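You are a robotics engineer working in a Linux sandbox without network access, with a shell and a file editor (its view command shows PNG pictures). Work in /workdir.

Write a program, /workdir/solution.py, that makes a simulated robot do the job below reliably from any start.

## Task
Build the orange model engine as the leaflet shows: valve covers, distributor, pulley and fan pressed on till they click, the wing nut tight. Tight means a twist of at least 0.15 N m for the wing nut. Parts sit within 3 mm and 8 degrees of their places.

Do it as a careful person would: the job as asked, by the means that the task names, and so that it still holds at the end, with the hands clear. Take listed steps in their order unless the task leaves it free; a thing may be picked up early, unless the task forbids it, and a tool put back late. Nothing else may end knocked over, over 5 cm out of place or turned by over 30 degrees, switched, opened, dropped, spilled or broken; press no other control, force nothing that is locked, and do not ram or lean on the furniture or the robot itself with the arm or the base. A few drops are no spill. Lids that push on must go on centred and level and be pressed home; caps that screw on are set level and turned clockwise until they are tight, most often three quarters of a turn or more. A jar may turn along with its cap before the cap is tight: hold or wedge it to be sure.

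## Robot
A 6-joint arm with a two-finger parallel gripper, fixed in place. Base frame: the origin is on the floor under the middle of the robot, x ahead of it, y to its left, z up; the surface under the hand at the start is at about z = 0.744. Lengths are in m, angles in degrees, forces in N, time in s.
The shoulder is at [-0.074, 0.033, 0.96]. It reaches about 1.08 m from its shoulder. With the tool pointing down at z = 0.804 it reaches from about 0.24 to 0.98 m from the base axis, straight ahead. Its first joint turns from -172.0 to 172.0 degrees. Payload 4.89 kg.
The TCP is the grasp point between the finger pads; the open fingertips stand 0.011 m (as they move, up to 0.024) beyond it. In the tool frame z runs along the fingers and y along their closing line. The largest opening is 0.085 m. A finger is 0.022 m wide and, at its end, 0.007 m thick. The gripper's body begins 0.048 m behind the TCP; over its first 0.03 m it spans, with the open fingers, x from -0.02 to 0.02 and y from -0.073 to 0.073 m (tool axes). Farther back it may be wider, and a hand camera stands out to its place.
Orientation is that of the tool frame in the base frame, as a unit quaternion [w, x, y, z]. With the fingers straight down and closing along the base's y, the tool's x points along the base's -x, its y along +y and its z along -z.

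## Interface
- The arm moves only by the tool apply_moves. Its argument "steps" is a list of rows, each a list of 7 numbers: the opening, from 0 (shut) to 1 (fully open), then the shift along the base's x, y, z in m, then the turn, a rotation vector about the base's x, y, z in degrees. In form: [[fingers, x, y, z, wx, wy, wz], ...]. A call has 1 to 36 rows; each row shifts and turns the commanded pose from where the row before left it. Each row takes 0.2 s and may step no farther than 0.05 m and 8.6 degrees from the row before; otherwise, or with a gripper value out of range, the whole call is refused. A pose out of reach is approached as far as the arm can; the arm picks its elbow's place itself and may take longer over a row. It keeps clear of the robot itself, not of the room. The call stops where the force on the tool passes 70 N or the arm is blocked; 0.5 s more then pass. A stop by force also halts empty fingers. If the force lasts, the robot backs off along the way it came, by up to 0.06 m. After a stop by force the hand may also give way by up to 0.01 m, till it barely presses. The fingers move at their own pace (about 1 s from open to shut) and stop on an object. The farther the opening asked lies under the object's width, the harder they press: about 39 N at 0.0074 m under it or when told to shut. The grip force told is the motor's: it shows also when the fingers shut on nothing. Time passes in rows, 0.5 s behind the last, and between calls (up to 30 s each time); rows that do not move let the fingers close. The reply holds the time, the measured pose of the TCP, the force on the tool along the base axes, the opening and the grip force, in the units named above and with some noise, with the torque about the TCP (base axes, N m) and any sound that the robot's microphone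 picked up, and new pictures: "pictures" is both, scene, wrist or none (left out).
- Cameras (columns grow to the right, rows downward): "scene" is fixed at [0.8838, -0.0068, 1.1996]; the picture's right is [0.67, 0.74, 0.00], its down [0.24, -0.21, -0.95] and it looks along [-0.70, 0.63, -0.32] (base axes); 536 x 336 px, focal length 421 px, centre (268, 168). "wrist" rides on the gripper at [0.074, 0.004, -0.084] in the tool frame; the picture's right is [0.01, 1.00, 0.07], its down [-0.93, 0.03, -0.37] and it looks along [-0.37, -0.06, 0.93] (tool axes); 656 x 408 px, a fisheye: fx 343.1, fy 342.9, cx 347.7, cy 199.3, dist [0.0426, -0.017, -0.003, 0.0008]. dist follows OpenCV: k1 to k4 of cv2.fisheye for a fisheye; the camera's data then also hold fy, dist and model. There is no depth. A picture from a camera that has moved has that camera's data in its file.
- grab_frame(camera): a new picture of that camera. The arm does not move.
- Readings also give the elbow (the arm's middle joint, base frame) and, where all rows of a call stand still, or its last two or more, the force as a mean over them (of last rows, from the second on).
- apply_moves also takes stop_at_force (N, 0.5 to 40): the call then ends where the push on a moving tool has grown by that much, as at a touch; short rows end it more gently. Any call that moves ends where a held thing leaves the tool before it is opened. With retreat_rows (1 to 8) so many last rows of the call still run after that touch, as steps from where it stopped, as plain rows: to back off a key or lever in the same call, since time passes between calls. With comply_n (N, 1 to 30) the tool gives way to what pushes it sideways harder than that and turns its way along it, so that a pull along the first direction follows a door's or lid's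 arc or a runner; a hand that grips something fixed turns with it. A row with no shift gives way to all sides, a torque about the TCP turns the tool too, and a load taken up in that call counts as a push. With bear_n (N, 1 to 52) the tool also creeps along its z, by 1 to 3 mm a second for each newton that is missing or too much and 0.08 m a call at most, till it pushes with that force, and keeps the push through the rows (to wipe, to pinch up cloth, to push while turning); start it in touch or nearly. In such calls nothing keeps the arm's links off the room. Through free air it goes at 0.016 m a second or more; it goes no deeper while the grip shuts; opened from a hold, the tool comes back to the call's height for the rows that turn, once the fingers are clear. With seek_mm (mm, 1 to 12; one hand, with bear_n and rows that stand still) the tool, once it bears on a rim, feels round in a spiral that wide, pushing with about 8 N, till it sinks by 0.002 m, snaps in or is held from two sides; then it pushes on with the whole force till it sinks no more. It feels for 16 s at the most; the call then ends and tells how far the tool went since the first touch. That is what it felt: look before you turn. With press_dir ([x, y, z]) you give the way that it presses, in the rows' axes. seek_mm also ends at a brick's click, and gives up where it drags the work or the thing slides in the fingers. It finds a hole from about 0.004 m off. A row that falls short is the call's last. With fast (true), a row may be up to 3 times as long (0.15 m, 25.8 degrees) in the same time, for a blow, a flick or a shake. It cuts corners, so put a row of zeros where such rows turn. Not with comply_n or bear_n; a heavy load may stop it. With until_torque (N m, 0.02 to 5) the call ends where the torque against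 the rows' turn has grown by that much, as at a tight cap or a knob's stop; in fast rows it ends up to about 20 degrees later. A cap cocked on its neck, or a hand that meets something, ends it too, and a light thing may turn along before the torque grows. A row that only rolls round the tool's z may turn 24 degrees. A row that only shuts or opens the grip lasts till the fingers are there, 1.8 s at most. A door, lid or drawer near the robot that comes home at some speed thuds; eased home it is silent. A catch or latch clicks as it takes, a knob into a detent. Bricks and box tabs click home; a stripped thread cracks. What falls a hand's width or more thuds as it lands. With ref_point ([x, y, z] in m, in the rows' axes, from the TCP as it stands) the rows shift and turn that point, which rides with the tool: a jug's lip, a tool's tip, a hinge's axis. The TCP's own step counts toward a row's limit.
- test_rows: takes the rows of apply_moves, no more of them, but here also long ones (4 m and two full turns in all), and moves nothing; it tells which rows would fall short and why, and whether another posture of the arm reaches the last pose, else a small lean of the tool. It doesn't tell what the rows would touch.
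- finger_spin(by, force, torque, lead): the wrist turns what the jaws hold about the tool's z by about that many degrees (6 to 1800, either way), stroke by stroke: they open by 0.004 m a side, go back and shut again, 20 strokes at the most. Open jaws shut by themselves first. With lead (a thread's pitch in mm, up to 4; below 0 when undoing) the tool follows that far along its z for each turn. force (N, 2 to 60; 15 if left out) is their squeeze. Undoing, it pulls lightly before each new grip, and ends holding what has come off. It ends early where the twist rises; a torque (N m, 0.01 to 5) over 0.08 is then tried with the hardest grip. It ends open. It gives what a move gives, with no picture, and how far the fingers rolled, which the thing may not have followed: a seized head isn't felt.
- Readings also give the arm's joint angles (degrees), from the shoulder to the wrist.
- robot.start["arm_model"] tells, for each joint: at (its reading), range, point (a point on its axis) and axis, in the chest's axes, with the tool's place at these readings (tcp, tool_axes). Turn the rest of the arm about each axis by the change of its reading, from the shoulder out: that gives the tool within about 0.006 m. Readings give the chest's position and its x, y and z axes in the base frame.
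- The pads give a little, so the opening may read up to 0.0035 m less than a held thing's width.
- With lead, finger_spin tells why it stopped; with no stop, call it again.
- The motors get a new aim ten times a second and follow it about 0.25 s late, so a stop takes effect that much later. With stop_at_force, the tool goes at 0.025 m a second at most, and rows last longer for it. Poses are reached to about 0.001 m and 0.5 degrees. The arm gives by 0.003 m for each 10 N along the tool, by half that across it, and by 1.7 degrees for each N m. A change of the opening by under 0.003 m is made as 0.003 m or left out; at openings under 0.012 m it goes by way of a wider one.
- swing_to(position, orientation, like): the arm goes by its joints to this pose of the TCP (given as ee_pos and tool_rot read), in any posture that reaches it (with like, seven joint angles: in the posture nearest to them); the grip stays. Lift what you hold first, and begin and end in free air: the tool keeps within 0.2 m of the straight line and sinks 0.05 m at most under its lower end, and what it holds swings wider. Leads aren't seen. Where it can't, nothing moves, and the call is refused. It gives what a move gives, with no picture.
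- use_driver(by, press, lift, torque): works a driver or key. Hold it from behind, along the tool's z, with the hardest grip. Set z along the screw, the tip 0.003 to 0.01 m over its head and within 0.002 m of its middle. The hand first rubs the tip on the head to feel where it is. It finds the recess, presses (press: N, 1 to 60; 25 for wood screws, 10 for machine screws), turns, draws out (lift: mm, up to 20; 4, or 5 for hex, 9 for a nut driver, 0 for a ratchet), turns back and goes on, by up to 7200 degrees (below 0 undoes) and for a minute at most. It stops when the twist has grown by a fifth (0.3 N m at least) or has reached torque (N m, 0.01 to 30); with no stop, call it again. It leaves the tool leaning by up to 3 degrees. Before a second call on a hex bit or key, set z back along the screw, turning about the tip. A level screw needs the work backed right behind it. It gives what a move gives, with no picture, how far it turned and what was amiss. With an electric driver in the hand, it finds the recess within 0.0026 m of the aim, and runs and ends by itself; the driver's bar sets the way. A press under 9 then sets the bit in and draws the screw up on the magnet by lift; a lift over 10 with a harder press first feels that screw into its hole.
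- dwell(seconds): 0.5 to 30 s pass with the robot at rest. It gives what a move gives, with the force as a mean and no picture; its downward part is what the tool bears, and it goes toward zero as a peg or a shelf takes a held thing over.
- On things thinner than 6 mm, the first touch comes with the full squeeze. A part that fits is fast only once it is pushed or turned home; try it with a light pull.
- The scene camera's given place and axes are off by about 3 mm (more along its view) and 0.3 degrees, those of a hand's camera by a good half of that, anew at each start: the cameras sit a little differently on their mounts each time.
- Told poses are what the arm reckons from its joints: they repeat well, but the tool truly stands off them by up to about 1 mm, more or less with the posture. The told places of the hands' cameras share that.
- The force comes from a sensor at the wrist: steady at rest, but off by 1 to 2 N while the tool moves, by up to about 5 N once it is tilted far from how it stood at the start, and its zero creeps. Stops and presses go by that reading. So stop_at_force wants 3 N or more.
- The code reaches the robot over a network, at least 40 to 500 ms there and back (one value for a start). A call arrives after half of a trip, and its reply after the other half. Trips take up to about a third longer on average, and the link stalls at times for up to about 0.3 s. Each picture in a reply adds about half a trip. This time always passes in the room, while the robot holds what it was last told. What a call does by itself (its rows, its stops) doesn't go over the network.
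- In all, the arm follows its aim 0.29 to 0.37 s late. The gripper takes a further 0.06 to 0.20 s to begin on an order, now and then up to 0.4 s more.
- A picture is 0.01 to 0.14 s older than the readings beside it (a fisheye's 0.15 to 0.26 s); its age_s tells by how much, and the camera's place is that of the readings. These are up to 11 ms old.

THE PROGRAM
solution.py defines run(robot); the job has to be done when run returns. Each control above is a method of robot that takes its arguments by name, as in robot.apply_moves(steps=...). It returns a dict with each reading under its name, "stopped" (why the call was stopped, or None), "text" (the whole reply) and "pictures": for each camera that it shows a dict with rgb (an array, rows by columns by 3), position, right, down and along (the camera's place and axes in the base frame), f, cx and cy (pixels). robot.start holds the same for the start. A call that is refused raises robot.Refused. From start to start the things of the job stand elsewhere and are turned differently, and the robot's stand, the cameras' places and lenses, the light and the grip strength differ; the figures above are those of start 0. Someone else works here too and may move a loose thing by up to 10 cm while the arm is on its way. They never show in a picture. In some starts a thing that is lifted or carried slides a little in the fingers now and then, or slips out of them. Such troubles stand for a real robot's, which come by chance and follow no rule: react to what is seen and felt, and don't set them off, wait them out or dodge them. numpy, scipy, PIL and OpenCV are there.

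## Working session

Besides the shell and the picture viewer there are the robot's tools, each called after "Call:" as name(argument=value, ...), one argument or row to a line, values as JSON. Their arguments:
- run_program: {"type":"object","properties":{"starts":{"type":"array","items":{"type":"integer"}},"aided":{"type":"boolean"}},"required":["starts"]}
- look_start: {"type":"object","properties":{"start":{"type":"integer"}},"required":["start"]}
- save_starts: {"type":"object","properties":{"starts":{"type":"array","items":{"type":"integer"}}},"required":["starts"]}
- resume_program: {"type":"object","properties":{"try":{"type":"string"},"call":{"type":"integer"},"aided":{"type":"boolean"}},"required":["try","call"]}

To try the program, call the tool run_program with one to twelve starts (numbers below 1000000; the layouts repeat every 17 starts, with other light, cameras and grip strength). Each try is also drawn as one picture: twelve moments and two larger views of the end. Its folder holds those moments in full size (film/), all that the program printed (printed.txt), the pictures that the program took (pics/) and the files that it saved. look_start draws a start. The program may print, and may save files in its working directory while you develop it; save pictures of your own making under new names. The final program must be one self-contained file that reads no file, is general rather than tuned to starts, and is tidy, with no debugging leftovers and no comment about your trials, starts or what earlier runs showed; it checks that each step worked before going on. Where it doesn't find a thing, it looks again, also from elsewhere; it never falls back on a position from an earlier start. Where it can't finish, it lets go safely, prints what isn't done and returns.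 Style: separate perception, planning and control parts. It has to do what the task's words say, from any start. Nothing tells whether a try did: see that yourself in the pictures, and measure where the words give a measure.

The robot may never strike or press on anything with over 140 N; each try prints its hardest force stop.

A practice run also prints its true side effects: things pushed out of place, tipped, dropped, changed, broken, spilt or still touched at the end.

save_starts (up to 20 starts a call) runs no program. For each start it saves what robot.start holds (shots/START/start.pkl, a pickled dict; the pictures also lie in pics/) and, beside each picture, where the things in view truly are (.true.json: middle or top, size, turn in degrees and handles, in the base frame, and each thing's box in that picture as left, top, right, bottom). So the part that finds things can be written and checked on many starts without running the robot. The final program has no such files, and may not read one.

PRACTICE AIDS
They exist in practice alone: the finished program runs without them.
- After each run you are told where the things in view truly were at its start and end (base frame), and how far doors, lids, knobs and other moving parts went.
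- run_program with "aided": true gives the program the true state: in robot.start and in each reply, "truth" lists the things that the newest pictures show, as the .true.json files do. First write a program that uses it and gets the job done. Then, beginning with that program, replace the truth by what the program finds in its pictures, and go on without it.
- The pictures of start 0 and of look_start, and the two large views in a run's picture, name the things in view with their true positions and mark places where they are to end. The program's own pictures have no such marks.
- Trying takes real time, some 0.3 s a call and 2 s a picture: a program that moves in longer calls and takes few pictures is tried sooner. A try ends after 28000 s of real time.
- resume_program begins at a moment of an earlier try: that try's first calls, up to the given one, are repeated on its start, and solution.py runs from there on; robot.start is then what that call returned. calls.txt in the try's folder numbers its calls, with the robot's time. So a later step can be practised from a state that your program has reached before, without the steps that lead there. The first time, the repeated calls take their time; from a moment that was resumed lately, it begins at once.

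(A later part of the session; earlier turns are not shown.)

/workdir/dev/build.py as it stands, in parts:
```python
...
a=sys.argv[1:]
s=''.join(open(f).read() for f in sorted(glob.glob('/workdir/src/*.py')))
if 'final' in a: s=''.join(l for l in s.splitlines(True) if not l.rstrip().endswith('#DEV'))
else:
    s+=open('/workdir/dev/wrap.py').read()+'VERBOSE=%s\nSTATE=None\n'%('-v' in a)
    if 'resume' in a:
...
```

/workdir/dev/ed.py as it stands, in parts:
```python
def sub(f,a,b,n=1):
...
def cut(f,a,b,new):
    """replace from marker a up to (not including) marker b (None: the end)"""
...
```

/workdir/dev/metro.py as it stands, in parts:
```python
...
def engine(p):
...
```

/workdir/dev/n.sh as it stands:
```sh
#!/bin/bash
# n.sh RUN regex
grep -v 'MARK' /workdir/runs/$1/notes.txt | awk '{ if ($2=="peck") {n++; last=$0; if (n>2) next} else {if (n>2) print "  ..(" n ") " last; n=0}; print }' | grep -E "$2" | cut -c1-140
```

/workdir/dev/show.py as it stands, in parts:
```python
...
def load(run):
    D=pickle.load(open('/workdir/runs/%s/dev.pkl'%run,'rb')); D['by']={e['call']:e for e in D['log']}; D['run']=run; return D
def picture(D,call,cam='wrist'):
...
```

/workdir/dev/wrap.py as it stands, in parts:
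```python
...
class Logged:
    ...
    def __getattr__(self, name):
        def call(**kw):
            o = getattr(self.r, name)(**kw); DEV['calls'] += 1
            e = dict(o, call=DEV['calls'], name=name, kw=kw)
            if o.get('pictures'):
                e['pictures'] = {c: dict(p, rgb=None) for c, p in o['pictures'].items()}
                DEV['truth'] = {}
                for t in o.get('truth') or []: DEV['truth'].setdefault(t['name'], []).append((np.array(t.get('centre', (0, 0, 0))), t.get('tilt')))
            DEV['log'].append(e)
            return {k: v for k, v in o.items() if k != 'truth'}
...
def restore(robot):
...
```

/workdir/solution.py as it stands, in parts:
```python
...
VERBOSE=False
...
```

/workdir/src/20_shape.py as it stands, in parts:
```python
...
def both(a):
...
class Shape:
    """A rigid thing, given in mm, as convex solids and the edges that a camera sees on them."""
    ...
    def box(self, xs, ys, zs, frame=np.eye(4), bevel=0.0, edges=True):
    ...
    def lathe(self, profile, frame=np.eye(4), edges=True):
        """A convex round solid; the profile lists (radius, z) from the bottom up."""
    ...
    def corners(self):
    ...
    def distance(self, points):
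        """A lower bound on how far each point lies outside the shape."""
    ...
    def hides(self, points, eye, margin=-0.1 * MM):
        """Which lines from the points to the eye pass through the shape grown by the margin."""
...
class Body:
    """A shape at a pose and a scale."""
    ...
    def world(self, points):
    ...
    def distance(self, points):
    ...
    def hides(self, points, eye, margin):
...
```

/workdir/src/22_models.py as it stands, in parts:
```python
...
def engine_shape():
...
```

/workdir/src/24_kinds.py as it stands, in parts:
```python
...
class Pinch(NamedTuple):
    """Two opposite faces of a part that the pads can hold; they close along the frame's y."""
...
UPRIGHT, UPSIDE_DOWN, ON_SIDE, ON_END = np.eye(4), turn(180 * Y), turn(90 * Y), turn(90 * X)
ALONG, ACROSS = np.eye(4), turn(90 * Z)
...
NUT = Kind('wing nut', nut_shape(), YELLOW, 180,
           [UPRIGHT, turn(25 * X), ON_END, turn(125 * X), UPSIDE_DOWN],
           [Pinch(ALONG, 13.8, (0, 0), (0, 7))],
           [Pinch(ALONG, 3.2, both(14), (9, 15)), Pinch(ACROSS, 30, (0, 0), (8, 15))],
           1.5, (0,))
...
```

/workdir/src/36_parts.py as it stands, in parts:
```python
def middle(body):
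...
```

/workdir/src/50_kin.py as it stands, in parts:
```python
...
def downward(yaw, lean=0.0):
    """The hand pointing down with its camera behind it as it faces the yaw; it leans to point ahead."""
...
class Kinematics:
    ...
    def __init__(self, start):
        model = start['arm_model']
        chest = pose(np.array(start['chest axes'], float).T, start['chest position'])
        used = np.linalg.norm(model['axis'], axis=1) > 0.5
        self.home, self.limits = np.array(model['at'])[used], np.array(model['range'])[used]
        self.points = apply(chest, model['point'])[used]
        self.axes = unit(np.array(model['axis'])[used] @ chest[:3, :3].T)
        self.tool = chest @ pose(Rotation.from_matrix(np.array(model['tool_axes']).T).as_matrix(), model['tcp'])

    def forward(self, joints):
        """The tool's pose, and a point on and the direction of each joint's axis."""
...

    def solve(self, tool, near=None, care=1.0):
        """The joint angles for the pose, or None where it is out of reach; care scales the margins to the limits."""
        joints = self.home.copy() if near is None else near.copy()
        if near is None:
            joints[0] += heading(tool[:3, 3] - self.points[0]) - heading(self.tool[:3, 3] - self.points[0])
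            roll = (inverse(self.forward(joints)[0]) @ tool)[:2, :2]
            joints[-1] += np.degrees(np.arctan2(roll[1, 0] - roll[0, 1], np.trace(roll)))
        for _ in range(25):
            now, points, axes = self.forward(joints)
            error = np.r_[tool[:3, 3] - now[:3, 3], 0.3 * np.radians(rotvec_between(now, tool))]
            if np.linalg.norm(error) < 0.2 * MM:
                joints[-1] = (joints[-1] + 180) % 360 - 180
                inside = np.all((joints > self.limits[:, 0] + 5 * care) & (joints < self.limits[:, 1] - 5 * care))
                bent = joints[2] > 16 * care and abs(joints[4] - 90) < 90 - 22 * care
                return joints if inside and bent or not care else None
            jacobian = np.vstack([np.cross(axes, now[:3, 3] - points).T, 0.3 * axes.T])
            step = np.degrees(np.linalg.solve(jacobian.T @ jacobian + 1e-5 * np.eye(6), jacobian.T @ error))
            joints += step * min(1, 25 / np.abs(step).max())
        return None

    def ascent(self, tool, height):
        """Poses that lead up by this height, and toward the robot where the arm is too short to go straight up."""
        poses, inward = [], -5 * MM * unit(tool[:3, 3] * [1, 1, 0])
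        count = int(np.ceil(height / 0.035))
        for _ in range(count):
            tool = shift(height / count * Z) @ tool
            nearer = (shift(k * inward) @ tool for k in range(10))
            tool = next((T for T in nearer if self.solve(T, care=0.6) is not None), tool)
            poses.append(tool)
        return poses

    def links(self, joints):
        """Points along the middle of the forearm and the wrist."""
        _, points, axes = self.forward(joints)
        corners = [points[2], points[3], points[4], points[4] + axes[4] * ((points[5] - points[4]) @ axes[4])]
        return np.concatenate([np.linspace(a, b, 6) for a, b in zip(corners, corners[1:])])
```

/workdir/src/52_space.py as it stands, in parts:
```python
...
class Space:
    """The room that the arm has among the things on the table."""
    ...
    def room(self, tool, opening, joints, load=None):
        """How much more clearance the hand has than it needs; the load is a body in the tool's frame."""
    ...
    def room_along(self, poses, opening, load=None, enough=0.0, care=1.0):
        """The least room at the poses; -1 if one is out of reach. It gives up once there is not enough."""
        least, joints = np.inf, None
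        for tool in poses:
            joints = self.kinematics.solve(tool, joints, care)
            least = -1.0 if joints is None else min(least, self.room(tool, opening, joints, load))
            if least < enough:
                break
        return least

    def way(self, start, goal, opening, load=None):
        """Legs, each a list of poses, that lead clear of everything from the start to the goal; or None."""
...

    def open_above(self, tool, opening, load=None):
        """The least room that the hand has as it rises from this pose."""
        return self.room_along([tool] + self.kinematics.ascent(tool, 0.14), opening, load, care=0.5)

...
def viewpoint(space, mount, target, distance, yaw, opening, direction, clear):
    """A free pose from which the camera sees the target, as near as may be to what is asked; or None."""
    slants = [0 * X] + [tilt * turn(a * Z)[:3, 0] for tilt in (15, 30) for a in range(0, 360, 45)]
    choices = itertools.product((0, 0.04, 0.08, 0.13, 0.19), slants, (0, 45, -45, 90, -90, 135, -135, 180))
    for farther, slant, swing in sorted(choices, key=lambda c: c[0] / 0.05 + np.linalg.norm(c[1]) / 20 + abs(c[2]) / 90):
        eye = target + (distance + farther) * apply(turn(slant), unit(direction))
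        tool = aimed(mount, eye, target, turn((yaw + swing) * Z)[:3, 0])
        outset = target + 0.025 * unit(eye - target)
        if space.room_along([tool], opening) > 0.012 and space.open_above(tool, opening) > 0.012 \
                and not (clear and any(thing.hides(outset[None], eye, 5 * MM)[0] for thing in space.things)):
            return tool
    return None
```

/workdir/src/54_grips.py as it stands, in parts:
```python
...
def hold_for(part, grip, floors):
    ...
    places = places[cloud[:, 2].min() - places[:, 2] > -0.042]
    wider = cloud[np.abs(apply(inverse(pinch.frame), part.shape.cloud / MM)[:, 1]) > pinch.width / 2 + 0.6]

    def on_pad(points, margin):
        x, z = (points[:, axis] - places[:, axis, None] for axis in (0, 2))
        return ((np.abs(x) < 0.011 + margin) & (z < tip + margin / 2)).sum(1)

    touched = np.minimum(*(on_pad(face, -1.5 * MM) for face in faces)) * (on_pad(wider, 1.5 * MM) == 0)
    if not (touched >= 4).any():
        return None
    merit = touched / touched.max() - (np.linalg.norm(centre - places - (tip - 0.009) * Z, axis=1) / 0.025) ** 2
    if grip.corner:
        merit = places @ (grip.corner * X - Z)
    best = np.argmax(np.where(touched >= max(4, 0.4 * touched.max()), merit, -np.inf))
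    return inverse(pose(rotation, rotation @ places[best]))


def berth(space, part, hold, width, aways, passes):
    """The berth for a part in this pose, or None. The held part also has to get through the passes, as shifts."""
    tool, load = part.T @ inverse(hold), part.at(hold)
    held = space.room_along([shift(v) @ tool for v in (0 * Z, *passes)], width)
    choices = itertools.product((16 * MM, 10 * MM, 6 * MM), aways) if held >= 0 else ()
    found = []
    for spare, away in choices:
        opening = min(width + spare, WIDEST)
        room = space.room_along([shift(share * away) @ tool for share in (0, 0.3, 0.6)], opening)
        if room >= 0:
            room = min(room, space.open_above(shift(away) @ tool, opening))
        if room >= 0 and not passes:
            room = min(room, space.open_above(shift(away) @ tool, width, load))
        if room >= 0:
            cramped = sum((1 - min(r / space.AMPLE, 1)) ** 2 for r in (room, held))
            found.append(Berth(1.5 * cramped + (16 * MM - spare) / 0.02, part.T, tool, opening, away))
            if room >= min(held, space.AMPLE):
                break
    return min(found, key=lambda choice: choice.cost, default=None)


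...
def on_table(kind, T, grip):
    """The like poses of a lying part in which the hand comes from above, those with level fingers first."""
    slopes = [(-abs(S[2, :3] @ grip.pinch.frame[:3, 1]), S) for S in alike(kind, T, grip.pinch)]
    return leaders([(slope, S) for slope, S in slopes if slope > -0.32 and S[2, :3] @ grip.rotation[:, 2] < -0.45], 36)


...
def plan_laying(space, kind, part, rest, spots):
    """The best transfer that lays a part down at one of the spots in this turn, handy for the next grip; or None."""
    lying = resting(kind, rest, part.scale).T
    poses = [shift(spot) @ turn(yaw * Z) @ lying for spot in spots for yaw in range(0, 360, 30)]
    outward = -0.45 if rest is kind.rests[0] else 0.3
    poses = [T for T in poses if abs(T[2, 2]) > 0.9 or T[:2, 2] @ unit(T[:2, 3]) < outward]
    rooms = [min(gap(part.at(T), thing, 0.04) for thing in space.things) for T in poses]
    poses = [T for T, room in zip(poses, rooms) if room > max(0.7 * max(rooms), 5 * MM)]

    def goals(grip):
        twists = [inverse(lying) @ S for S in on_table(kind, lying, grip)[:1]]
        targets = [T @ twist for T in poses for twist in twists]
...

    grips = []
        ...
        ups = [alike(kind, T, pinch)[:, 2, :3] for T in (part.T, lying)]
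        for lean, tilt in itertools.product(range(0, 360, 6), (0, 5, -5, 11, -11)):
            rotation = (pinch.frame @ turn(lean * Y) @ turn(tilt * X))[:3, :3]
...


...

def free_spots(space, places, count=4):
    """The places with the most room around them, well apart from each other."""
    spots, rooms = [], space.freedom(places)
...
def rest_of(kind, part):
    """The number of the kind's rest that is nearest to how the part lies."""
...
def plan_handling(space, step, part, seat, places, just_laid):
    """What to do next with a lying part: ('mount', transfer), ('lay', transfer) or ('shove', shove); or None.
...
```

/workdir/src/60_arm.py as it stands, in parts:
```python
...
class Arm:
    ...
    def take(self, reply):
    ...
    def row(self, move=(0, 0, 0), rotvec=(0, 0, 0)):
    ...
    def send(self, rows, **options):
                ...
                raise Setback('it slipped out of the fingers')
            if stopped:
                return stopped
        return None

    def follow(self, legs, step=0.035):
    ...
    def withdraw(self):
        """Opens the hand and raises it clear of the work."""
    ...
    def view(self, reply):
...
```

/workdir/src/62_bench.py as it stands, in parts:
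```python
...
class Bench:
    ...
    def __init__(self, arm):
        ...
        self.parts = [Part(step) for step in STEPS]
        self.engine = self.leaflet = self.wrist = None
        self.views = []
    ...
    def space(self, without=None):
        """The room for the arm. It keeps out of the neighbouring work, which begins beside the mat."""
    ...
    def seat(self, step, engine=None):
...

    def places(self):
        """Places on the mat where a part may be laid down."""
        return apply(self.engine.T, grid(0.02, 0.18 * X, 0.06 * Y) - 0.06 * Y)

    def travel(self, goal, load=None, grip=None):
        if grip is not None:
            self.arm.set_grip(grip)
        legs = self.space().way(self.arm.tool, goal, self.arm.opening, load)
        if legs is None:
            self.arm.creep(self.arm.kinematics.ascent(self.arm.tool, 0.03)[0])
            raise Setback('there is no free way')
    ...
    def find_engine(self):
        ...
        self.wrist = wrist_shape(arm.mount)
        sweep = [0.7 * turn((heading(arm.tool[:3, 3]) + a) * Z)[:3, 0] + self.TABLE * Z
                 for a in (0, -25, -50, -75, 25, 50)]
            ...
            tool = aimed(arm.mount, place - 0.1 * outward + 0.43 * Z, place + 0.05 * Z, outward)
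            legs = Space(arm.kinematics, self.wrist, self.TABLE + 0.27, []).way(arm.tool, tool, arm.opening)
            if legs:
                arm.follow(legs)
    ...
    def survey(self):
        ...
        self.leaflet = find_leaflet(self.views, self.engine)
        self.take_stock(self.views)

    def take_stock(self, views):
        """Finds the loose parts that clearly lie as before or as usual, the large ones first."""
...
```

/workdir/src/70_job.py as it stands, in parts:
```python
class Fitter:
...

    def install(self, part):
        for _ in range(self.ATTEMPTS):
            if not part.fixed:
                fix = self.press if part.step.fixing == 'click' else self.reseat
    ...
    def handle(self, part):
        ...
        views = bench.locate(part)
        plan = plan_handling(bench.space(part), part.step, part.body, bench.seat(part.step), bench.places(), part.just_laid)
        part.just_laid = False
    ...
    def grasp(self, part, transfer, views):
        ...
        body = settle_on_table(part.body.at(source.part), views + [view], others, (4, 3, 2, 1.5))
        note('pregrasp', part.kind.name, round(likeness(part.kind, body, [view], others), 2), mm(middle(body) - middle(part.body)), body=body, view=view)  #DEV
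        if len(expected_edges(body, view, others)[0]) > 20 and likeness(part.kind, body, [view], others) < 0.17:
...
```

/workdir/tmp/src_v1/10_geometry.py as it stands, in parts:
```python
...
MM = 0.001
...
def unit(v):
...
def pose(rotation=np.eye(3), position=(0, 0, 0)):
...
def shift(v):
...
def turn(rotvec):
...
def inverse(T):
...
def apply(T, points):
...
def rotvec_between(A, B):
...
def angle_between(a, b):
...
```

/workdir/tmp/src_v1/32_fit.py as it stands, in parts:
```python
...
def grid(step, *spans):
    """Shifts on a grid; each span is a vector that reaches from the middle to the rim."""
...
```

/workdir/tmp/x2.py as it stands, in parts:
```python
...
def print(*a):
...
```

```bash
cd /workdir && cat tmp/t26.py; cat src/10_geometry.py | head -70; dev/n.sh 019_start10 'SETBACK|aside|plan |inspect|laid' | awk '$1<110' | head -30
```

```text
__name__='x'; exec(open('tmp/t15.py').read())
from multiprocessing import Pool
__name__='__main__'
def scene(ki,ri,seed):
    st=STEPS[ki]; kind=st.kind; rng=np.random.default_rng(seed*100+ki*10+ri); k=rng.integers(17)
    E,sp,b=setup(k,kind); sp.things.append(Body(NEIGHBOURS,E.T@shift(-.33*X))); r=resting(kind,kind.rests[ri],E.scale)
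    while True:
        p=middle(b)*[1,1,0]+np.r_[rng.normal(0,.03,2),E.T[2,3]]; c=r.at(shift(p)@turn(rng.uniform(0,360)*Z)@r.T); q=apply(inverse(E.T),p)
        if min(gap(c,t) for t in sp.things)>0 and q[1]>-.17 and q[0]<.26: return k,E,sp,c
def one(a):
    ki,ri,seed=a; st=STEPS[ki]; kind=st.kind; k,E,sp,c=scene(*a); out='%s %s L%d %s:'%(a,kind.name[-6:],k,np.round(apply(inverse(E.T),middle(c))[:2]*1e3).astype(int)); t0=time.time()
    seat=E.T@pose(st.seat[:3,:3],st.seat[:3,3]*MM*E.scale); places=apply(E.T,grid(.02,.2*X,.06*Y)-.06*Y); laid=False
    for i in range(6):
        pl=plan_handling(sp,st,c,seat,places,laid)
        if not pl: out+=' NONE!!!!'; break
        what,tr=pl; laid=what=='lay'
        if what=='mount': out+=' mount'; break
        if what=='shove': c=c.at(shift(tr.stroke)@c.T); out+=' shove'
        else:
            c=c.at(tr.target.part); out+=' lay%d(%.0f>%.0f)'%(rest_of(kind,c),angle_between(-tr.source.tool[:3,2],Z),angle_between(-tr.target.tool[:3,2],Z))
            if kind is FAN and rest_of(kind,c)==2 or kind is NUT and rest_of(kind,c)==1: r=resting(kind,UPRIGHT,E.scale); c=r.at(shift(middle(c)*[1,1,0]+E.T[2,3]*Z)@r.T)
    else: out+=' LOOP!!!!'
    return out+' %.0fs'%(time.time()-t0)
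if sys.argv[0].endswith('t26.py'):
  jobs=[(ki,ri,s) for ki in map(int,sys.argv[1].split(',')) for ri in range(len(STEPS[ki].kind.rests)) for s in range(int(sys.argv[2]),int(sys.argv[3]))]
  with Pool(2) as p:
    for o in p.imap(one,jobs): print(o,flush=True)
import functools
import itertools
from typing import NamedTuple

import cv2
import numpy as np
from scipy import ndimage
from scipy.spatial import ConvexHull, cKDTree
from scipy.spatial.transform import Rotation

MM = 0.001
X, Y, Z = np.eye(3)


# ======================================================================================
# Geometry: poses are 4 x 4 matrices, lengths in m, angles in degrees
# ======================================================================================

def unit(v):
    v = np.asarray(v, float)
    return v / (np.linalg.norm(v, axis=-1, keepdims=True) + 1e-12)


def pose(rotation=np.eye(3), position=(0, 0, 0)):
    T = np.eye(4)
    T[:3, :3], T[:3, 3] = rotation, position
    return T


def shift(v):
    return pose(position=v)


def turn(rotvec):
    return pose(Rotation.from_rotvec(rotvec, degrees=True).as_matrix())


def inverse(T):
    return pose(T[:3, :3].T, -T[:3, :3].T @ T[:3, 3])


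def apply(T, points):
    return np.asarray(points, float) @ T[:3, :3].T + T[:3, 3]


def about(point, rotvec):
    """A turn about an axis through a point."""
    return shift(point) @ turn(rotvec) @ shift(-np.asarray(point, float))


def rotvec_between(A, B):
    return Rotation.from_matrix(B[:3, :3] @ A[:3, :3].T).as_rotvec(degrees=True)


def angle_between(a, b):
    return float(np.degrees(np.arccos(np.clip(unit(a) @ unit(b), -1, 1))))


def heading(v):
    return float(np.degrees(np.arctan2(v[1], v[0])))


def blend(A, B, share):
    """The pose that lies this share of the way from A to B."""
    rotation = turn(share * rotvec_between(A, B)) @ A
    return pose(rotation[:3, :3], A[:3, 3] + share * (B[:3, 3] - A[:3, 3]))
20 inspect distributor 1 [(0.46, 87), (0.29, 0)] err[ 0.5 -0.  -0.5]
25 inspect distributor 3 [(0.56, 87), (0.22, 88)] err[ 0.4 -0.1 -0.9]
25 aside distributor None
29 inspect distributor 1 [(0.51, 87), (0.32, 87)] err[ 0.2  0.1 -0.8]
32 SETBACK distributor there is no free way
35 inspect distributor 1 [(0.54, 87), (0.31, 87)] err[ 0.2 -0.  -0.6]
38 SETBACK distributor there is no free way
41 inspect intake manifold 1 [(0.87, 0), (0.52, 180)] err[ 0.4 -0.  -0.5]
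45 inspect intake manifold 3 [(0.64, 0), (0.55, 179)] err[ 0.5 -0.2 -1. ]
45 plan lay 0.6 lean 12 12 tilt 0
55 laid [-0.4 -0.5  0.6]
60 inspect intake manifold 1 [(0.46, 92), (0.43, 90)] err[20.5 60.6 -2.3] TILT32
64 inspect intake manifold 3 [(0.48, 149), (0.33, 92)] err[ 2.1 -0.1 -5.1] TILT32
64 plan lay 1.6 lean 23 36 tilt 90
73 laid [-0.8  0.5 15.3]
78 laid [-0.5 -0.  -0.2]
80 SETBACK intake manifold something lies where it was to go
98 inspect intake manifold 1 [(0.69, 151), (0.44, 90)] err[ 2.3 -1.  -4.8] TILT30
102 inspect intake manifold 3 [(0.5, 151), (0.28, 2)] err[ 2.4 -0.8 -4.3] TILT30
102 plan lay 2.9 lean 31 30 tilt 90
```

```bash
cd /workdir && cat > dev/off.py <<'E'
import sys,glob,pickle,time
for f in sorted(glob.glob('/workdir/src/*.py')): exec(compile(open(f).read(),f,'exec'))
exec(open('/workdir/dev/wrap.py').read()); VERBOSE=True
from PIL import Image
def at(run,call):
    """state from the last mark up to the call; the marked part's body from the last note"""
    global STATE,D,LOG
    D=pickle.load(open('/workdir/runs/%s/dev.pkl'%run,'rb')); LOG={e['call']:e for e in D['log']}
    STATE=[m for m in D['marks'] if m['call']<call][-1]
    class R: start=dict(LOG[call],**STATE['start'])
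    f,extra=restore(R); part=extra[0] if extra else None
    ns=[n for n in D['notes'] if STATE['call']<n['call']<=call and n['body'] and ('inspect' in n['text'] or 'pregrasp' in n['text'])]
    if ns: part.body=Body(part.kind.shape,*ns[-1]['body'][1:])
    return f,f.bench,f.arm,part
def view_at(run,arm,call):
    e=LOG[call]; f=glob.glob('/workdir/runs/%s/pics/*wrist.png'%run); k=[c for c in sorted(LOG) if 'wrist' in (LOG[c].get('pictures') or {})]
    f=sorted(f,key=lambda s:int(s.split('/')[-1].split('_')[0]))[k.index(call)]
    r=dict(e,pictures={'wrist':dict(e['pictures']['wrist'],rgb=np.array(Image.open(f).convert('RGB')))}); arm.take(r); return arm.view(r)
E
cat > tmp/t33.py <<'E'
exec(open('dev/off.py').read())
f,b,arm,part=at('019_start10',882)
sp=b.space(part); c=part.body; print(middle(c),apply(inverse(b.engine.T),middle(c)),c.T[:3,2],b.engine.T[:3,3],b.engine.scale, c.world(c.shape.corners())[:,2].min()-sp.table)
spots=free_spots(sp,b.places()); print(apply(inverse(b.engine.T),spots))
_bb=best_berth; import collections; cnt=collections.Counter()
def best_berth(space,poses,part,hold,width,ways,bound):
    r=_bb(space,poses,part,hold,width,ways,bound); cnt[(len(poses)>2,round(width*1e3),bool(r))]+=1; return r
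_h=hold_for
def hold_for(p,g,fl):
    r=_h(p,g,fl); cnt['hold',g.pinch.width,r is not None]+=1; return r
for r in NUT.rests[:2]:
    cnt.clear(); t=plan_laying(sp,NUT,c,r,spots); print(bool(t),dict(cnt))
E
python tmp/t33.py; ls runs/019_start10/pics | head -4
```

```text
[0.62 0.64 0.75] [0.18 0.   0.01] [-0.51  0.86 -0.01] [0.44 0.68 0.74] 0.9591809903098557 -0.0002791921956646348
[[ 0.18 -0.12  0.  ]
 [ 0.18 -0.06  0.  ]
 [ 0.18 -0.    0.  ]
 [-0.18 -0.    0.  ]]
False {('hold', 30, False): 168}
False {('hold', 30, False): 288}
000_scene.json
000_scene.png
000_wrist.json
000_wrist.png
```

```bash
cd /workdir && cat >> tmp/t33.py <<'E'
print(c.T)
import inspect
src=open('src/54_grips.py').read(); s=src[src.index('def hold_for'):src.index('def berth')].replace("    if not (touched >= 4).any():","    cnt[(grip.corner,len(places)>0,int(touched.max()) if len(places) else -1)]+=1\n    if not (touched >= 4).any():")
exec(s); cnt.clear(); plan_laying(sp,NUT,c,NUT.rests[0],spots); print(cnt)
E
python tmp/t33.py | tail -5
```

```text
[[-0.82  0.26 -0.51  0.62]
 [-0.48  0.17  0.86  0.64]
 [ 0.31  0.95 -0.01  0.75]
 [ 0.    0.    0.    1.  ]]
Counter({(0, False, -1): 56, (1, False, -1): 44, (-1, False, -1): 44, (1, True, 0): 12, (-1, True, 0): 12})
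```

```bash
cd /workdir && cat dev/ed.py; cat > tmp/t34.py <<'E'
exec(open('dev/off.py').read())
for run,call in (('019_start10',31),):
    f,b,arm,part=at(run,call)
    for c in range(call-3,call+2): print(c,LOG[c]['ee_pos'],LOG[c]['joint angles'],len(LOG[c]['kw']['steps']))
    sp=b.space(); print('room here',sp.room_along([arm.tool],.085),sp.open_above(arm.tool,.085))
    for T in arm.kinematics.ascent(arm.tool,.3): print(T[:3,3],arm.kinematics.solve(T,care=.3),round(sp.room_along([T],.085,care=.3),3))
E
python tmp/t34.py; dev/n.sh 019_start10 'SETBACK|plan ' | awk '$1>1000'; dev/n.sh 019_start11 '.' | tail -32 | cut -c1-110| grep -v "stock [^v]"
```

```text
def sub(f,a,b,n=1):
    f='/workdir/'+f; s=open(f).read(); assert a in s,(f,a); assert n==0 or s.count(a)==n,(f,a,s.count(a)); open(f,'w').write(s.replace(a,b))
def cut(f,a,b,new):
    """replace from marker a up to (not including) marker b (None: the end)"""
    f='/workdir/'+f; s=open(f).read(); i=s.index(a); j=len(s) if b is None else s.index(b,i+1); open(f,'w').write(s[:i]+new+s[j:])
28 [0.3915, 0.7988, 0.8173] [62.1, 65.0, 0.0, 37.4, 100.7, 102.7, -49.8] 2
29 [0.3915, 0.7988, 0.8174] [62.1, 64.9, 0.0, 37.4, 100.7, 102.7, -49.8] 2
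30 [0.3735, 0.8094, 0.8085] [68.6, 72.6, 0.0, 26.8, 92.8, 122.5, 10.5] 10
31 [0.3737, 0.8093, 0.8084] [68.5, 72.6, 0.0, 26.9, 92.8, 122.5, 10.4] 2
32 [0.3739, 0.8093, 0.8382] [68.5, 71.3, 0.0, 25.1, 89.8, 122.5, 10.5] 7
room here 0.016592192003028854 0.016592192003028854
[0.37 0.81 0.84] [ 68.56  71.24  24.72  89.31 122.53  10.53] 0.026
[0.37 0.81 0.88] [ 68.56  70.45  21.45  85.24 122.53  10.53] 0.026
[0.37 0.81 0.91] [ 68.56  70.65  16.16  80.15 122.53  10.53] 0.026
[0.37 0.8  0.94] [ 68.58  69.62  13.36  76.3  122.52  10.55] 0.026
[0.37 0.8  0.98] [ 68.62  66.61  14.5   74.42 122.52  10.59] 0.026
[0.36 0.79 1.01] [ 68.66  64.56  13.65  71.49 122.51  10.64] 0.026
[0.36 0.78 1.04] [ 68.7   63.63  10.48  67.36 122.51  10.69] 0.026
[0.35 0.76 1.08] [ 68.76  60.37  11.91  65.5  122.5   10.76] 0.026
[0.35 0.75 1.11] [ 68.83  58.34  10.77  62.29 122.5   10.84] 0.026
1004 plan shove
1016 plan shove
1028 plan shove
1040 plan shove
1052 plan shove
1064 plan shove
1076 plan shove
1088 plan shove
1099 SETBACK wing nut there is no free way
1105 SETBACK wing nut there is no free way
1111 SETBACK wing nut there is no free way
1117 SETBACK wing nut there is no free way
298 stock valve cover [0.46, 0.26] err[-356.6  229.4 -102.9] TILT40
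298 inspect valve cover 0 []
300 inspect valve cover 1 [(0.39, 180), (0.31, 1)] err[-258.5  -40.8 -103.8] TILT40
304 inspect valve cover 3 [(0.17, 179), (0.12, 10)] err[-300.4  -23.4 -104.1] TILT40
306 inspect valve cover 1 [(0.37, 180), (0.18, 90)] err[-272.6  213.2 -103.6] TILT40
310 inspect valve cover 3 [(0.12, 90), (0.1, 88)] err[-321.4  224.9  -61.8] TILT40
325 stock valve cover [0.26, 0.22]
325 inspect valve cover 0 []
327 inspect valve cover 1 [(0.19, 0), (0.16, 180)] err[-236.6  -57.  -104.6] TILT40
329 inspect valve cover 1 [(0.2, 180), (0.19, 0)] err[-358.2  -81.  -103.6] TILT40
333 inspect valve cover 3 [(0.07, 180), (0.06, 90)] err[-357.8  -31.8 -103.6] TILT40
348 stock valve cover [0.28, 0.22] err[-346.7  208.9 -105.3] TILT40
348 inspect valve cover 0 []
350 inspect valve cover 1 [(0.44, 179), (0.3, 90)] err[-263.5  -38.8 -104.1] TILT40
354 inspect valve cover 3 [(0.18, 179), (0.15, 0)] err[-305.7  -19.9 -104.3] TILT40
356 inspect valve cover 1 [(0.3, 180), (0.25, 1)] err[-198.1  -85.7 -103.8] TILT40
360 inspect valve cover 3 [(0.11, 179), (0.1, 91)] err[-199.6 -115.8 -104.3] TILT40
```

```bash
cd /workdir && cat > tmp/t34.py <<'E'
exec(open('dev/off.py').read())
for run,call in (('019_start10',1098),):
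    f,b,arm,part=at(run,call)
    for c in range(call-3,call+2): print(c,LOG[c]['ee_pos'],LOG[c]['joint angles'],len(LOG[c]['kw']['steps']))
f,b,arm,part=at('019_start11',298)
for c,e in LOG.items():
    if e.get('pictures') and c>255:
        t=[(np.round(apply(inverse(b.engine.T),t['centre'])*1e3).astype(int).tolist(),t.get('tilt')) for t in e['truth'] if 'valve' in t['name'] and t['centre'][2]<b.engine.T[2,3]+.09]
        if t: print(c,t,end='; ')
E
python tmp/t34.py; dev/n.sh 019_start11 '.' | awk '$1>255 && $1<299' | grep -v "stock [^v]"
```

```text
1095 [0.6118, 0.5476, 0.809] [36.5, 66.5, 0.0, 32.3, 74.5, 95.2, -9.3] 23
1096 [0.6118, 0.5476, 0.8091] [36.5, 66.5, 0.0, 32.2, 74.5, 95.2, -9.2] 2
1097 [0.6048, 0.5741, 0.8067] [43.4, 72.0, 0.0, 23.7, 70.8, 112.1, 49.5] 10
1098 [0.6049, 0.5739, 0.8068] [43.4, 72.0, 0.0, 23.8, 70.8, 112.1, 49.5] 2
1099 [0.6048, 0.574, 0.8366] [43.4, 71.3, 0.0, 20.7, 67.0, 112.0, 49.5] 7
258 [([-240, -17, 39], 0)]; 266 [([239, -41, 9], 180)]; 268 [([239, -41, 9], 180)]; 270 [([239, -41, 9], 180)]; 273 [([239, -41, 9], 180)]; 277 [([239, -40, 43], 180)]; 286 [([157, -20, 51], 93)]; 288 [([157, -20, 51], 93)]; 290 [([157, -20, 51], 93)]; 292 [([157, -20, 51], 93)]; 294 [([157, -20, 51], 93)]; 296 [([157, -20, 51], 93)]; 298 [([157, -20, 51], 93)]; 300 [([157, -20, 51], 93)]; 302 [([157, -20, 51], 93)]; 304 [([157, -20, 51], 93)]; 306 [([157, -20, 51], 93)]; 308 [([157, -20, 51], 93)]; 310 [([157, -20, 51], 93)]; 313 [([157, -20, 51], 93)]; 315 [([157, -20, 51], 93)]; 317 [([157, -20, 51], 93)]; 319 [([157, -20, 51], 93)]; 321 [([157, -20, 51], 93)]; 323 [([157, -20, 51], 93)]; 325 [([157, -20, 51], 93)]; 327 [([157, -20, 51], 93)]; 329 [([157, -20, 51], 93)]; 331 [([157, -20, 51], 93)]; 333 [([157, -20, 51], 93)]; 336 [([157, -20, 51], 93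)]; 338 [([157, -20, 51], 93)]; 340 [([157, -20, 51], 93)]; 342 [([157, -20, 51], 93)]; 344 [([157, -20, 51], 93)]; 346 [([157, -20, 51], 93)]; 348 [([157, -20, 51], 93)]; 350 [([157, -20, 51], 93)]; 352 [([157, -20, 51], 93)]; 354 [([157, -20, 51], 93)]; 356 [([157, -20, 51], 93)]; 358 [([157, -20, 51], 93)]; 360 [([157, -20, 51], 93)]; 256 grip False [ 0.7 -0.3  0.6] 27.7 27.5 49.9 [1.12 0.26 2.12]
258 load cover [0.57, 0.57, 0.58] [-0.3 -0.4  0.6] [ 0.1 -0.  -0.2] err[-0.4  0.5 -0.5]
263 SETBACK valve cover it slipped out of the fingers
266 inspect valve cover 1 [(0.84, 179), (0.27, 0)] err[-0.   0.3 -0.4]
270 inspect valve cover 3 [(0.76, 179), (0.26, 4)] err[-0.   0.1 -1. ]
270 plan lay 1.8 lean 42 48 tilt 90
273 pregrasp valve cover 0.69 [-0.1 -0.  -0. ] err[-0.1  0.1 -1. ]
275 grip False [0.4 0.5 0. ] 27.7 27.5 50.2 [-0.36  0.45  0.26]
277 load cover [0.87, 0.86, 0.81] [0.1 0.6 0. ] [-0.2  0.   0.2] err[ 0.1 -0.5 -0.1]
280 laid [ 0.1  0.3 -0.1]
283 inspect valve cover 0 []
298 stock valve cover [0.46, 0.26] err[-356.6  229.4 -102.9] TILT40
298 inspect valve cover 0 []
```

```bash
cd /workdir && dev/n.sh 019_start16 'fan|laid|plan|grip' | tail -32 | head -22; cat > tmp/t34.py <<'E'
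exec(open('dev/off.py').read())
f,b,arm,part=at('019_start16',298); last=None
for c,e in LOG.items():
    if e.get('pictures') and c>255:
        t=[(np.round(apply(inverse(b.engine.T),t['centre'])*1e3).astype(int).tolist(),t.get('tilt')) for t in e['truth'] if 'fan' in t['name']]
        if t and t!=last: print(c,t,end='; '); last=t
E
python tmp/t34.py
```

```text
175 plan mount 2.4 lean 0 40 tilt 40
180 grip False [-0.6 -0.2 -0.2] 25.2 25.2 48.1 [1.69 0.27 2.62]
194 plan mount 4.2 lean 15 42 tilt 40
200 grip False [0.1 0.2 0.1] 25.2 25.2 47.7 [1.46 0.6  0.79]
230 plan mount 2.6 lean 1 40 tilt 40
235 grip False [ 0.5  0.7 -0.1] 25.2 25.2 48.4 [-0.04 -0.04 -1.  ]
249 plan mount 5.8 lean 48 57 tilt 40
254 grip False [ 0.1 -0.4  0. ] 25.2 25.2 47.8 [ 2.54 -0.36  3.21]
283 plan mount 2.2 lean 44 45 tilt 90
288 grip False [ 0.3 -0.6 -0.1] 29.1 28.8 47.9 [-3.14 -0.77 -1.82]
302 plan mount 2.2 lean 44 45 tilt 90
307 grip False [ 0.2  0.4 -0.2] 29.1 28.8 47.9 [ 2.27 -0.03  3.16]
330 inspect fan 1 [(0.84, 1), (0.61, 180)] err[-0.3 -0.1  0.2]
335 inspect fan 3 [(0.71, 0), (0.5, 180)] err[-0.1 -0.1 -0.2]
335 plan mount 1.7 lean 45 52 tilt 90
338 pregrasp fan 0.63 [-0.  -0.  -0.2] err[-0.1 -0.1 -0.3]
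340 grip False [-0.2  0.1  0.2] 17.5 17.5 47.9 [ 2.28 -0.33  0.91]
342 load fan [0.68, 0.68, 0.7] [-0.3 -0.2  0.5] [ 0.2 -0.  -0. ] err[ 0.3  0.2 -0.6]
347 SETBACK fan (test drop)
350 inspect fan 1 [(0.1, 142), (0.09, 38)] err[ 394.1 -524.8  744.5] TILT180
365 stock fan [0.1, 0.1]
367 inspect fan 1 [(0.14, 38), (0.13, 180)] err[ 306.6 -733.1  744.5] TILT180
256 [([122, -45, 13], 0)]; 342 [([122, -45, 48], 0)]; 350 [([-308, 141, -728], 180)]; 
```

```bash
cd /workdir && cat src/22_models.py; grep -n "def \|^class " src/20_shape.py
```

```text
# The engine's frame lies on the mat under the block, with y toward its back and z up.
DECK = 104.0
STUD = shift((0, 8, 0))
STUD_TOP = 168.0
DISTRIBUTOR_SEAT = shift((0, -43, DECK))
BANKS = [turn(a * Z) @ shift((40.1, 0, 100)) @ turn(40 * Y) for a in (0, 180)]
CRANK = shift((0, -56.3, 56.2)) @ turn(90 * X)
PUMP = shift((0, -65.8, 88)) @ turn(90 * X)
LEAFLET_SLOPE = 62.0
WIDEST = 0.085


def engine_shape():
    shape = Shape(2.0).box(both(60), (-70, 64.8), (1, 7), bevel=1)
    for x, y in itertools.product(both(49.8), (-59.8, 55.1)):
        shape.hole(3.1, shift((x, y, 7.5)))
    shape.prism([(side * x, z) for x, z in ((23, 46), (28, 70), (21, DECK)) for side in (-1, 1)], both(54))
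    for bank in BANKS:
        shape.box(both(17), both(52), (-30, -0.1), bank, bevel=1.5).patch(both(11), both(46), bank)
    shape.lathe([(7.3, -13), (7.3, 0)], PUMP).lathe([(7.1, -4), (7.1, 0)], CRANK)
    for seat in (PUMP, CRANK, DISTRIBUTOR_SEAT):
        shape.lathe([(2.8, -1), (2.8, 8)], seat, edges=False)
    shape.lathe([(2.4, DECK - 1), (2.4, STUD_TOP)], STUD, edges=False)
    for side in (-1, 1):
        pipes = [(side * x, z) for x, z in ((40, 76), (50, 86), (72, 72), (72, 46), (58, 44))]
        shape.prism(pipes, (-42, 64), edges=False)
    return shape.box(both(22), both(50), (7, 46), edges=False)


def fingertip(opening):
    """How far the fingertips stand beyond the TCP: the fingers swing on links."""
    return np.sqrt((57.15 * MM) ** 2 - (opening / 2 - 5 * MM) ** 2) - 32.4 * MM


@functools.lru_cache(maxsize=None)
def finger_shapes(opening_mm):
    """The fingers' ends and their links, at this opening."""
    half, tip = opening_mm / 2, fingertip(opening_mm * MM) / MM
    crank = np.radians(39 - 0.54 * opening_mm)
    knuckles = [(30.6 + 31.7 * np.cos(crank), -83.5 + 31.7 * np.sin(crank)), (half + 25.5, tip - 51), (36, -86)]
    outer = [(y + 6.5 * np.cos(a), z + 6.5 * np.sin(a)) for y, z in knuckles for a in np.arange(8) * np.pi / 4]
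    inner = [(half + 1, tip - 39), (half + 14, tip - 39), (half + 14, tip - 49), (19, -80), (7, -80), (7, -70)]
    ends, links = Shape(1.2), Shape(2.5)
    for side in (np.eye(4), turn(180 * Z)):
        ends.box(both(11), (half, half + 7.5), (tip - 38, tip), side, edges=False)
        ends.box(both(9), (half + 6, half + 14), (tip - 40, tip - 3), side, edges=False)
        links.hull([(x, y, z) for x in both(14) for y, z in outer + inner[1:2]], side, edges=False)
        links.hull([(x, y, z) for x in both(19.5) for y, z in inner], side, edges=False)
    return ends, links


def fingers(tool, opening):
    return [Body(shape, tool) for shape in finger_shapes(round(opening / MM))]


def wrist_shape(mount):
    """The hand behind the fingers, with its camera on this mount."""
    camera = pose(mount[:3, :3], mount[:3, 3] / MM)
    x, _, z = apply(camera, -12 * Z)
    palm = [(side * y, z) for y, z in ((18, -52), (43, -80), (38, -100)) for side in (-1, 1)]
    shape = Shape(3.0).lathe([(38, -200), (38, -93)], edges=False)
    shape.hull([(x, y, z) for x in both(20) for y, z in palm], edges=False)
    shape.prism([(35, -129), (35, -112), (x, z + 7), (x, z - 7)], both(12), edges=False)
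    shape.box((-53, -33), both(18), (-116, -76), edges=False)
    return shape.box(both(13), both(13), (-26, 1), camera, edges=False)


ENGINE = engine_shape()
NEIGHBOURS = Shape(10.0).box((-500, 0), (-100, 130), (0, 100), edges=False)
LEAFLET = Shape(5.0).box((-1000, 0), (0, 305), (-10, 0), turn(LEAFLET_SLOPE * X), edges=False)
7:def both(a):
11:def on_top(y, height):
15:def underneath(y):
19:class Shape:
22:    def __init__(self, spacing=1.2):
29:    def _add_edges(self, frame, points, *directions):
34:    def _line(self, frame, a, b, normal, other_normal):
40:    def _ring(self, frame, radius, z, normal, other_normal):
47:    def hull(self, corners, frame=np.eye(4), edges=True):
63:    def box(self, xs, ys, zs, frame=np.eye(4), bevel=0.0, edges=True):
70:    def prism(self, outline_xz, ys, frame=np.eye(4), edges=True):
73:    def lathe(self, profile, frame=np.eye(4), edges=True):
88:    def hole(self, radius, frame):
93:    def bore(self, radius, y, height):
96:    def spot(self, frame, radius, look):
101:    def patch(self, xs, ys, frame):
108:    def corners(self):
112:    def bounds(self):
116:    def cloud(self):
126:    def distance(self, points):
130:    def hides(self, points, eye, margin=-0.1 * MM):
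142:    def seen_edges(self, eye):
162:class Body:
165:    def __init__(self, shape, T, scale=1.0):
168:    def at(self, T):
171:    def world(self, points):
174:    def local(self, points):
177:    def distance(self, points):
180:    def within(self, points, reach):
189:    def hides(self, points, eye, margin):
```

```bash
cd /workdir && python - <<'E'
import sys; sys.path.insert(0,'dev')
from ed import *
sub('src/22_models.py','''ENGINE = engine_shape()
''','''def stand_shape():
    """The robot's own stand in the base frame: its platform, its column and its mast."""
    shape = Shape().box((-300, 100), both(240), (600, 800), edges=False)
    shape.lathe([(95, 700), (95, 930)], shift(60 * X), edges=False)
    return shape.lathe([(37, 700), (37, 1700)], shift((-90, -160, 0)), edges=False)


ENGINE = engine_shape()
STAND = stand_shape()
''')
sub('src/50_kin.py','''                inside = np.all((joints > self.limits[:, 0] + 5 * care) & (joints < self.limits[:, 1] - 5 * care))
                bent = joints[2] > 16 * care and abs(joints[4] - 90) < 90 - 22 * care
                return joints if inside and bent or not care else None
''','''                return joints if not care or self.allows(joints, care) else None
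''')
sub('src/50_kin.py','''    def solve(self''','''    def allows(self, joints, care):
        """Whether the arm keeps clear of its limits and of itself; care scales the margins."""
        inside = np.all((joints > self.limits[:, 0] + 5 * care) & (joints < self.limits[:, 1] - 5 * care))
        bent = joints[2] > 16 * care and 22 * care < joints[4] < 143 - 5 * care
        shunned = any(np.abs(joints - other).max() < 8 * care for other in self.shunned[-4:])
        return inside and bent and not shunned and STAND.distance(self.links(joints)).min() > 0.062 + 0.016 * care

    def solve(self''')
sub('src/50_kin.py','''out of reach; care scales the margins to the limits.''','out of reach.')
sub('src/50_kin.py','''model['tcp'])
''','''model['tcp'])
        self.shunned = []   # joint angles to which no way was found
''')
cut('src/50_kin.py','    def links',None,'''    def links(self, joints):
        """Points along the middle of the arm, from above the shoulder to the wrist."""
        _, points, axes = self.forward(joints)
        flange = points[4] + axes[4] * ((points[5] - points[4]) @ axes[4])
        corners = [points[1], points[2] + points[1] - points[0], *points[2:5], flange]
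        return np.concatenate([np.linspace(a, b, 8) for a, b in zip(corners, corners[1:])])[3:]
''')
cut('src/52_space.py','    def way','    def open_above','''    def ways(self, start, goal, opening, load=None):
        """Ways that lead clear of everything from the start to the goal, each as legs that are lists of poses."""
        first, last = self.kinematics.solve(start, care=0), self.kinematics.solve(goal, care=0.4)
        if first is None or last is None:
            return
        ends = [self.room(start, opening, first, load), self.room(goal, opening, last, load)]
        count = int(max(np.linalg.norm(goal[:3, 3] - start[:3, 3]) / 0.03, np.abs(last - first).max() / 7)) + 1
        shares = np.arange(1, count) / count
        turns = [self.kinematics.forward(first + share * (last - first))[0][:3, :3] for share in shares]
        low, high = sorted((start[2, 3], goal[2, 3]))
        margins = [min(0.015, min(ends) - MM)] if count <= 2 else [0.015, 0.006]
        care = 0.3 * self.kinematics.allows(first, 0.3)
        for detour, needed, level in itertools.product((0, 3, 6), margins, [low, *(high + np.arange(0, 0.31, 0.03))]):
            up, down = (self.departure(T, level, detour) for T in (start, goal))
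            across = [pose(R, (1 - share) * up[-1][:3, 3] + share * down[-1][:3, 3]) for R, share in zip(turns, shares)]
            across = up[len(up) - detour:] + across + down[:-detour - 2:-1]
            if self.room_along([T for T in across if T is not goal], opening, load, needed, care) >= needed:
                yield [leg for leg in (up[1:len(up) - detour], across, down[-detour - 2::-1]) if leg]

    def departure(self, tool, level, detour):
        """The pose, poses that lead up to the level, and so many that lead on toward the middle of the arm's reach."""
        poses = [tool] + self.kinematics.ascent(tool, level - tool[2, 3])
        inward = 0.03 * unit((0.5 * X - tool[:3, 3]) * [1, 1, 0])
        return poses + [shift(k * inward) @ poses[-1] for k in range(1, detour + 1)]

''')
sub('src/52_space.py','''    for farther, slant, swing in''','''    screens = [thing for thing in space.things if clear and thing.distance(target[None])[0] > 3 * MM]
    for farther, slant, swing in''')
sub('src/52_space.py','''not (clear and any(thing.hides(outset[None], eye, 5 * MM)[0] for thing in space.things))''','not any(thing.hides(outset[None], eye, 5 * MM)[0] for thing in screens)')
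cut('src/10_geometry.py','\n\ndef blend',None,'')
sub('src/60_arm.py','''            if stopped:
                return stopped
        return None
''','''            if stopped or 'out of reach' in self.reply['text']:
                return stopped or 'the arm fell short'
        return None

    def first_open(self, ways):
        """The first of the ways that the robot says it can follow, or None."""
        for legs in ways:
            poses = [T for leg in legs for T in leg]
            poses = poses[::-(len(poses) // 36 + 1)][::-1]
            steps = [self.row(b[:3, 3] - a[:3, 3], rotvec_between(a, b)) for a, b in zip([self.tool] + poses, poses)]
            if 'would fall short' not in self.robot.test_rows(steps=steps):
                return legs
        return None
''')
sub('src/62_bench.py','''        legs = self.space().way(self.arm.tool, goal, self.arm.opening, load)
        if legs is None:
''','''        legs = self.arm.first_open(self.space().ways(self.arm.tool, goal, self.arm.opening, load))
        if legs is None:
            self.arm.kinematics.shun(goal)
''')
sub('src/50_kin.py','''    def ascent(self''','''    def shun(self, tool):
        """Keeps the next plans away from a pose to which no way was found."""
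        joints = self.solve(tool, care=0)
        self.shunned = self.shunned[-3:] + [joints] * (joints is not None)

    def ascent(self''')
sub('src/50_kin.py','self.shunned[-4:]','self.shunned')
sub('src/50_kin.py','   # joint angles to which no way was found','')
sub('src/62_bench.py','''            legs = Space(arm.kinematics, self.wrist, self.TABLE + 0.27, []).way(arm.tool, tool, arm.opening)
''','''            legs = arm.first_open(overhead.ways(arm.tool, tool, arm.opening))
''')
sub('src/62_bench.py','''        sweep = [0.7''','''        overhead = Space(arm.kinematics, self.wrist, self.TABLE + 0.27, [])
        sweep = [0.7''')
cut('src/62_bench.py','    def places','    def travel','')
sub('src/62_bench.py','self.engine = self.leaflet = self.wrist = None','self.engine = self.leaflet = self.wrist = self.places = None')
sub('src/62_bench.py','''        self.take_stock(self.views)
''','''        self.places = handy_places(self.arm.kinematics, self.engine)
        self.take_stock(self.views)
''')
sub('src/54_grips.py','''def free_spots''','''def handy_places(kinematics, engine):
    """Places on the mat where a part may be laid down: those that a leaning hand reaches from the most sides."""
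    places = apply(engine.T, grid(0.02, 0.2 * X, 0.06 * Y) - 0.06 * Y)
    sides = np.array([sum(kinematics.solve(shift(place + 0.04 * Z) @ downward(yaw, 45)) is not None
                          for yaw in range(0, 360, 30)) for place in places])
    return places[sides >= min(np.percentile(sides, 30), 7)]


def free_spots''')
sub('src/70_job.py','bench.places()','bench.places',0)
sub('src/70_job.py','''    def install(self, part):
''','''    def install(self, part):
        self.arm.kinematics.shunned.clear()
''')
sub('src/24_kinds.py','turn(25 * X), ON_END','turn(33 * X), ON_END')
sub('src/24_kinds.py','Pinch(ACROSS, 30, (0, 0), (8, 15))','Pinch(ACROSS, 30, both(2), (8, 15))')
sub('src/54_grips.py','slope > -0.32','slope > -0.4')
sub('src/54_grips.py','(0, 5, -5, 11, -11)','(0, 5, -5, 11, -11, 18, -18)')
E
grep -n "blend\|\.way(" src/*.py; sed -n 126,129p src/20_shape.py; cat > tmp/t33.py <<'E'
exec(open('dev/off.py').read())
for call in (863,882,913,956,992):
    f,b,arm,part=at('019_start10',call)
    if call==863: t0=time.time(); P=handy_places(arm.kinematics,b.engine); print(len(P),time.time()-t0, apply(inverse(b.engine.T),free_spots(b.space(part),P)))
    sp=b.space(part); c=part.body; t0=time.time()
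    a,t=plan_handling(sp,part.step,c,b.seat(part.step),P,call!=863); print(call,c.T[2,:3],a,*([t.cost,rest_of(NUT,c.at(t.target.part)),angle_between(-t.source.tool[:3,2],Z),angle_between(-t.target.tool[:3,2],Z)] if a=='lay' else []),time.time()-t0)
for run in ('019_start13','018_start8','019_start11','018_start4'):
    f,b,arm,part=at(run,40); P=apply(inverse(b.engine.T),handy_places(arm.kinematics,b.engine)); print(run,len(P),P.min(0),P.max(0))
E
python tmp/t33.py
```

```text
    def distance(self, points):
        """A lower bound on how far each point lies outside the shape."""
        return np.min([(points @ planes[:, :3].T + planes[:, 3]).max(1) for planes, _ in self.solids], 0)

146 2.450469493865967 [[ 0.2  -0.12  0.  ]
 [ 0.2  -0.06  0.  ]
 [ 0.18 -0.    0.  ]
 [-0.18 -0.    0.  ]]
863 [-0.01  0.84 -0.55] lay 0.8594948955405922 2 15.13895493035215 18.00000000035271 1.114588737487793
882 [ 0.31  0.95 -0.01] lay 3.5522620227163486 1 0.708067033675416 58.80298115237761 0.6646103858947754
913 [0.31 0.95 0.01] lay 3.2370366824470587 1 7.178389626476915 57.681009322775466 0.5803489685058594
956 [-0.32  0.95 -0.02] lay 3.762959150539693 1 1.216894124244979 58.80298115237761 0.6127610206604004
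992 [-0.33  0.94  0.02] lay 4.087398092714896 1 1.9302296460826696 58.80298115237761 0.6193885803222656
019_start13 147 [-0.2  -0.12  0.  ] [ 0.2 -0.   0. ]
018_start8 147 [-0.2  -0.12  0.  ] [ 0.2 -0.   0. ]
019_start11 147 [-0.2  -0.12 -0.  ] [ 0.2 -0.   0. ]
018_start4 147 [-0.2  -0.12 -0.  ] [ 0.2 -0.   0. ]
```

```bash
cd /workdir && python - <<'E'
import sys; sys.path.insert(0,'dev')
from ed import *
cut('src/54_grips.py','def handy_places','def free_spots','')
sub('src/62_bench.py','''        self.places = handy_places(self.arm.kinematics, self.engine)
''','')
sub('src/62_bench.py','self.wrist = self.places = None','self.wrist = None')
sub('src/62_bench.py','    def travel','''    def places(self):
        """Places on the mat where a part may be laid down."""
        return apply(self.engine.T, grid(0.02, 0.18 * X, 0.06 * Y) - 0.06 * Y)

    def travel''')
sub('src/70_job.py','bench.places','bench.places()',0)
E
cat > tmp/r_all.py <<'E'
def resumed(fitter,*extra):
    try:
        for part in fitter.bench.parts: fitter.install(part)
    except Failure as e: print('Stopped',e)
    fitter.arm.withdraw(); print([p.kind.name for p in fitter.bench.parts if not p.fixed])
E
cat > tmp/r_one.py <<'E'
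def resumed(fitter,part,*extra):
    fitter.ATTEMPTS=7; fitter.install(part); print('done')
E
grep MARK runs/019_start10/notes.txt | awk '$1>850 && $1<900'; grep MARK runs/019_start11/notes.txt | tail -2;  python dev/build.py resume 019_start10 875 tmp/r_one.py
```

```text
856 MARK 1
875 MARK 1
887 MARK 1
263 MARK 1
282 MARK 1
2170 lines
```

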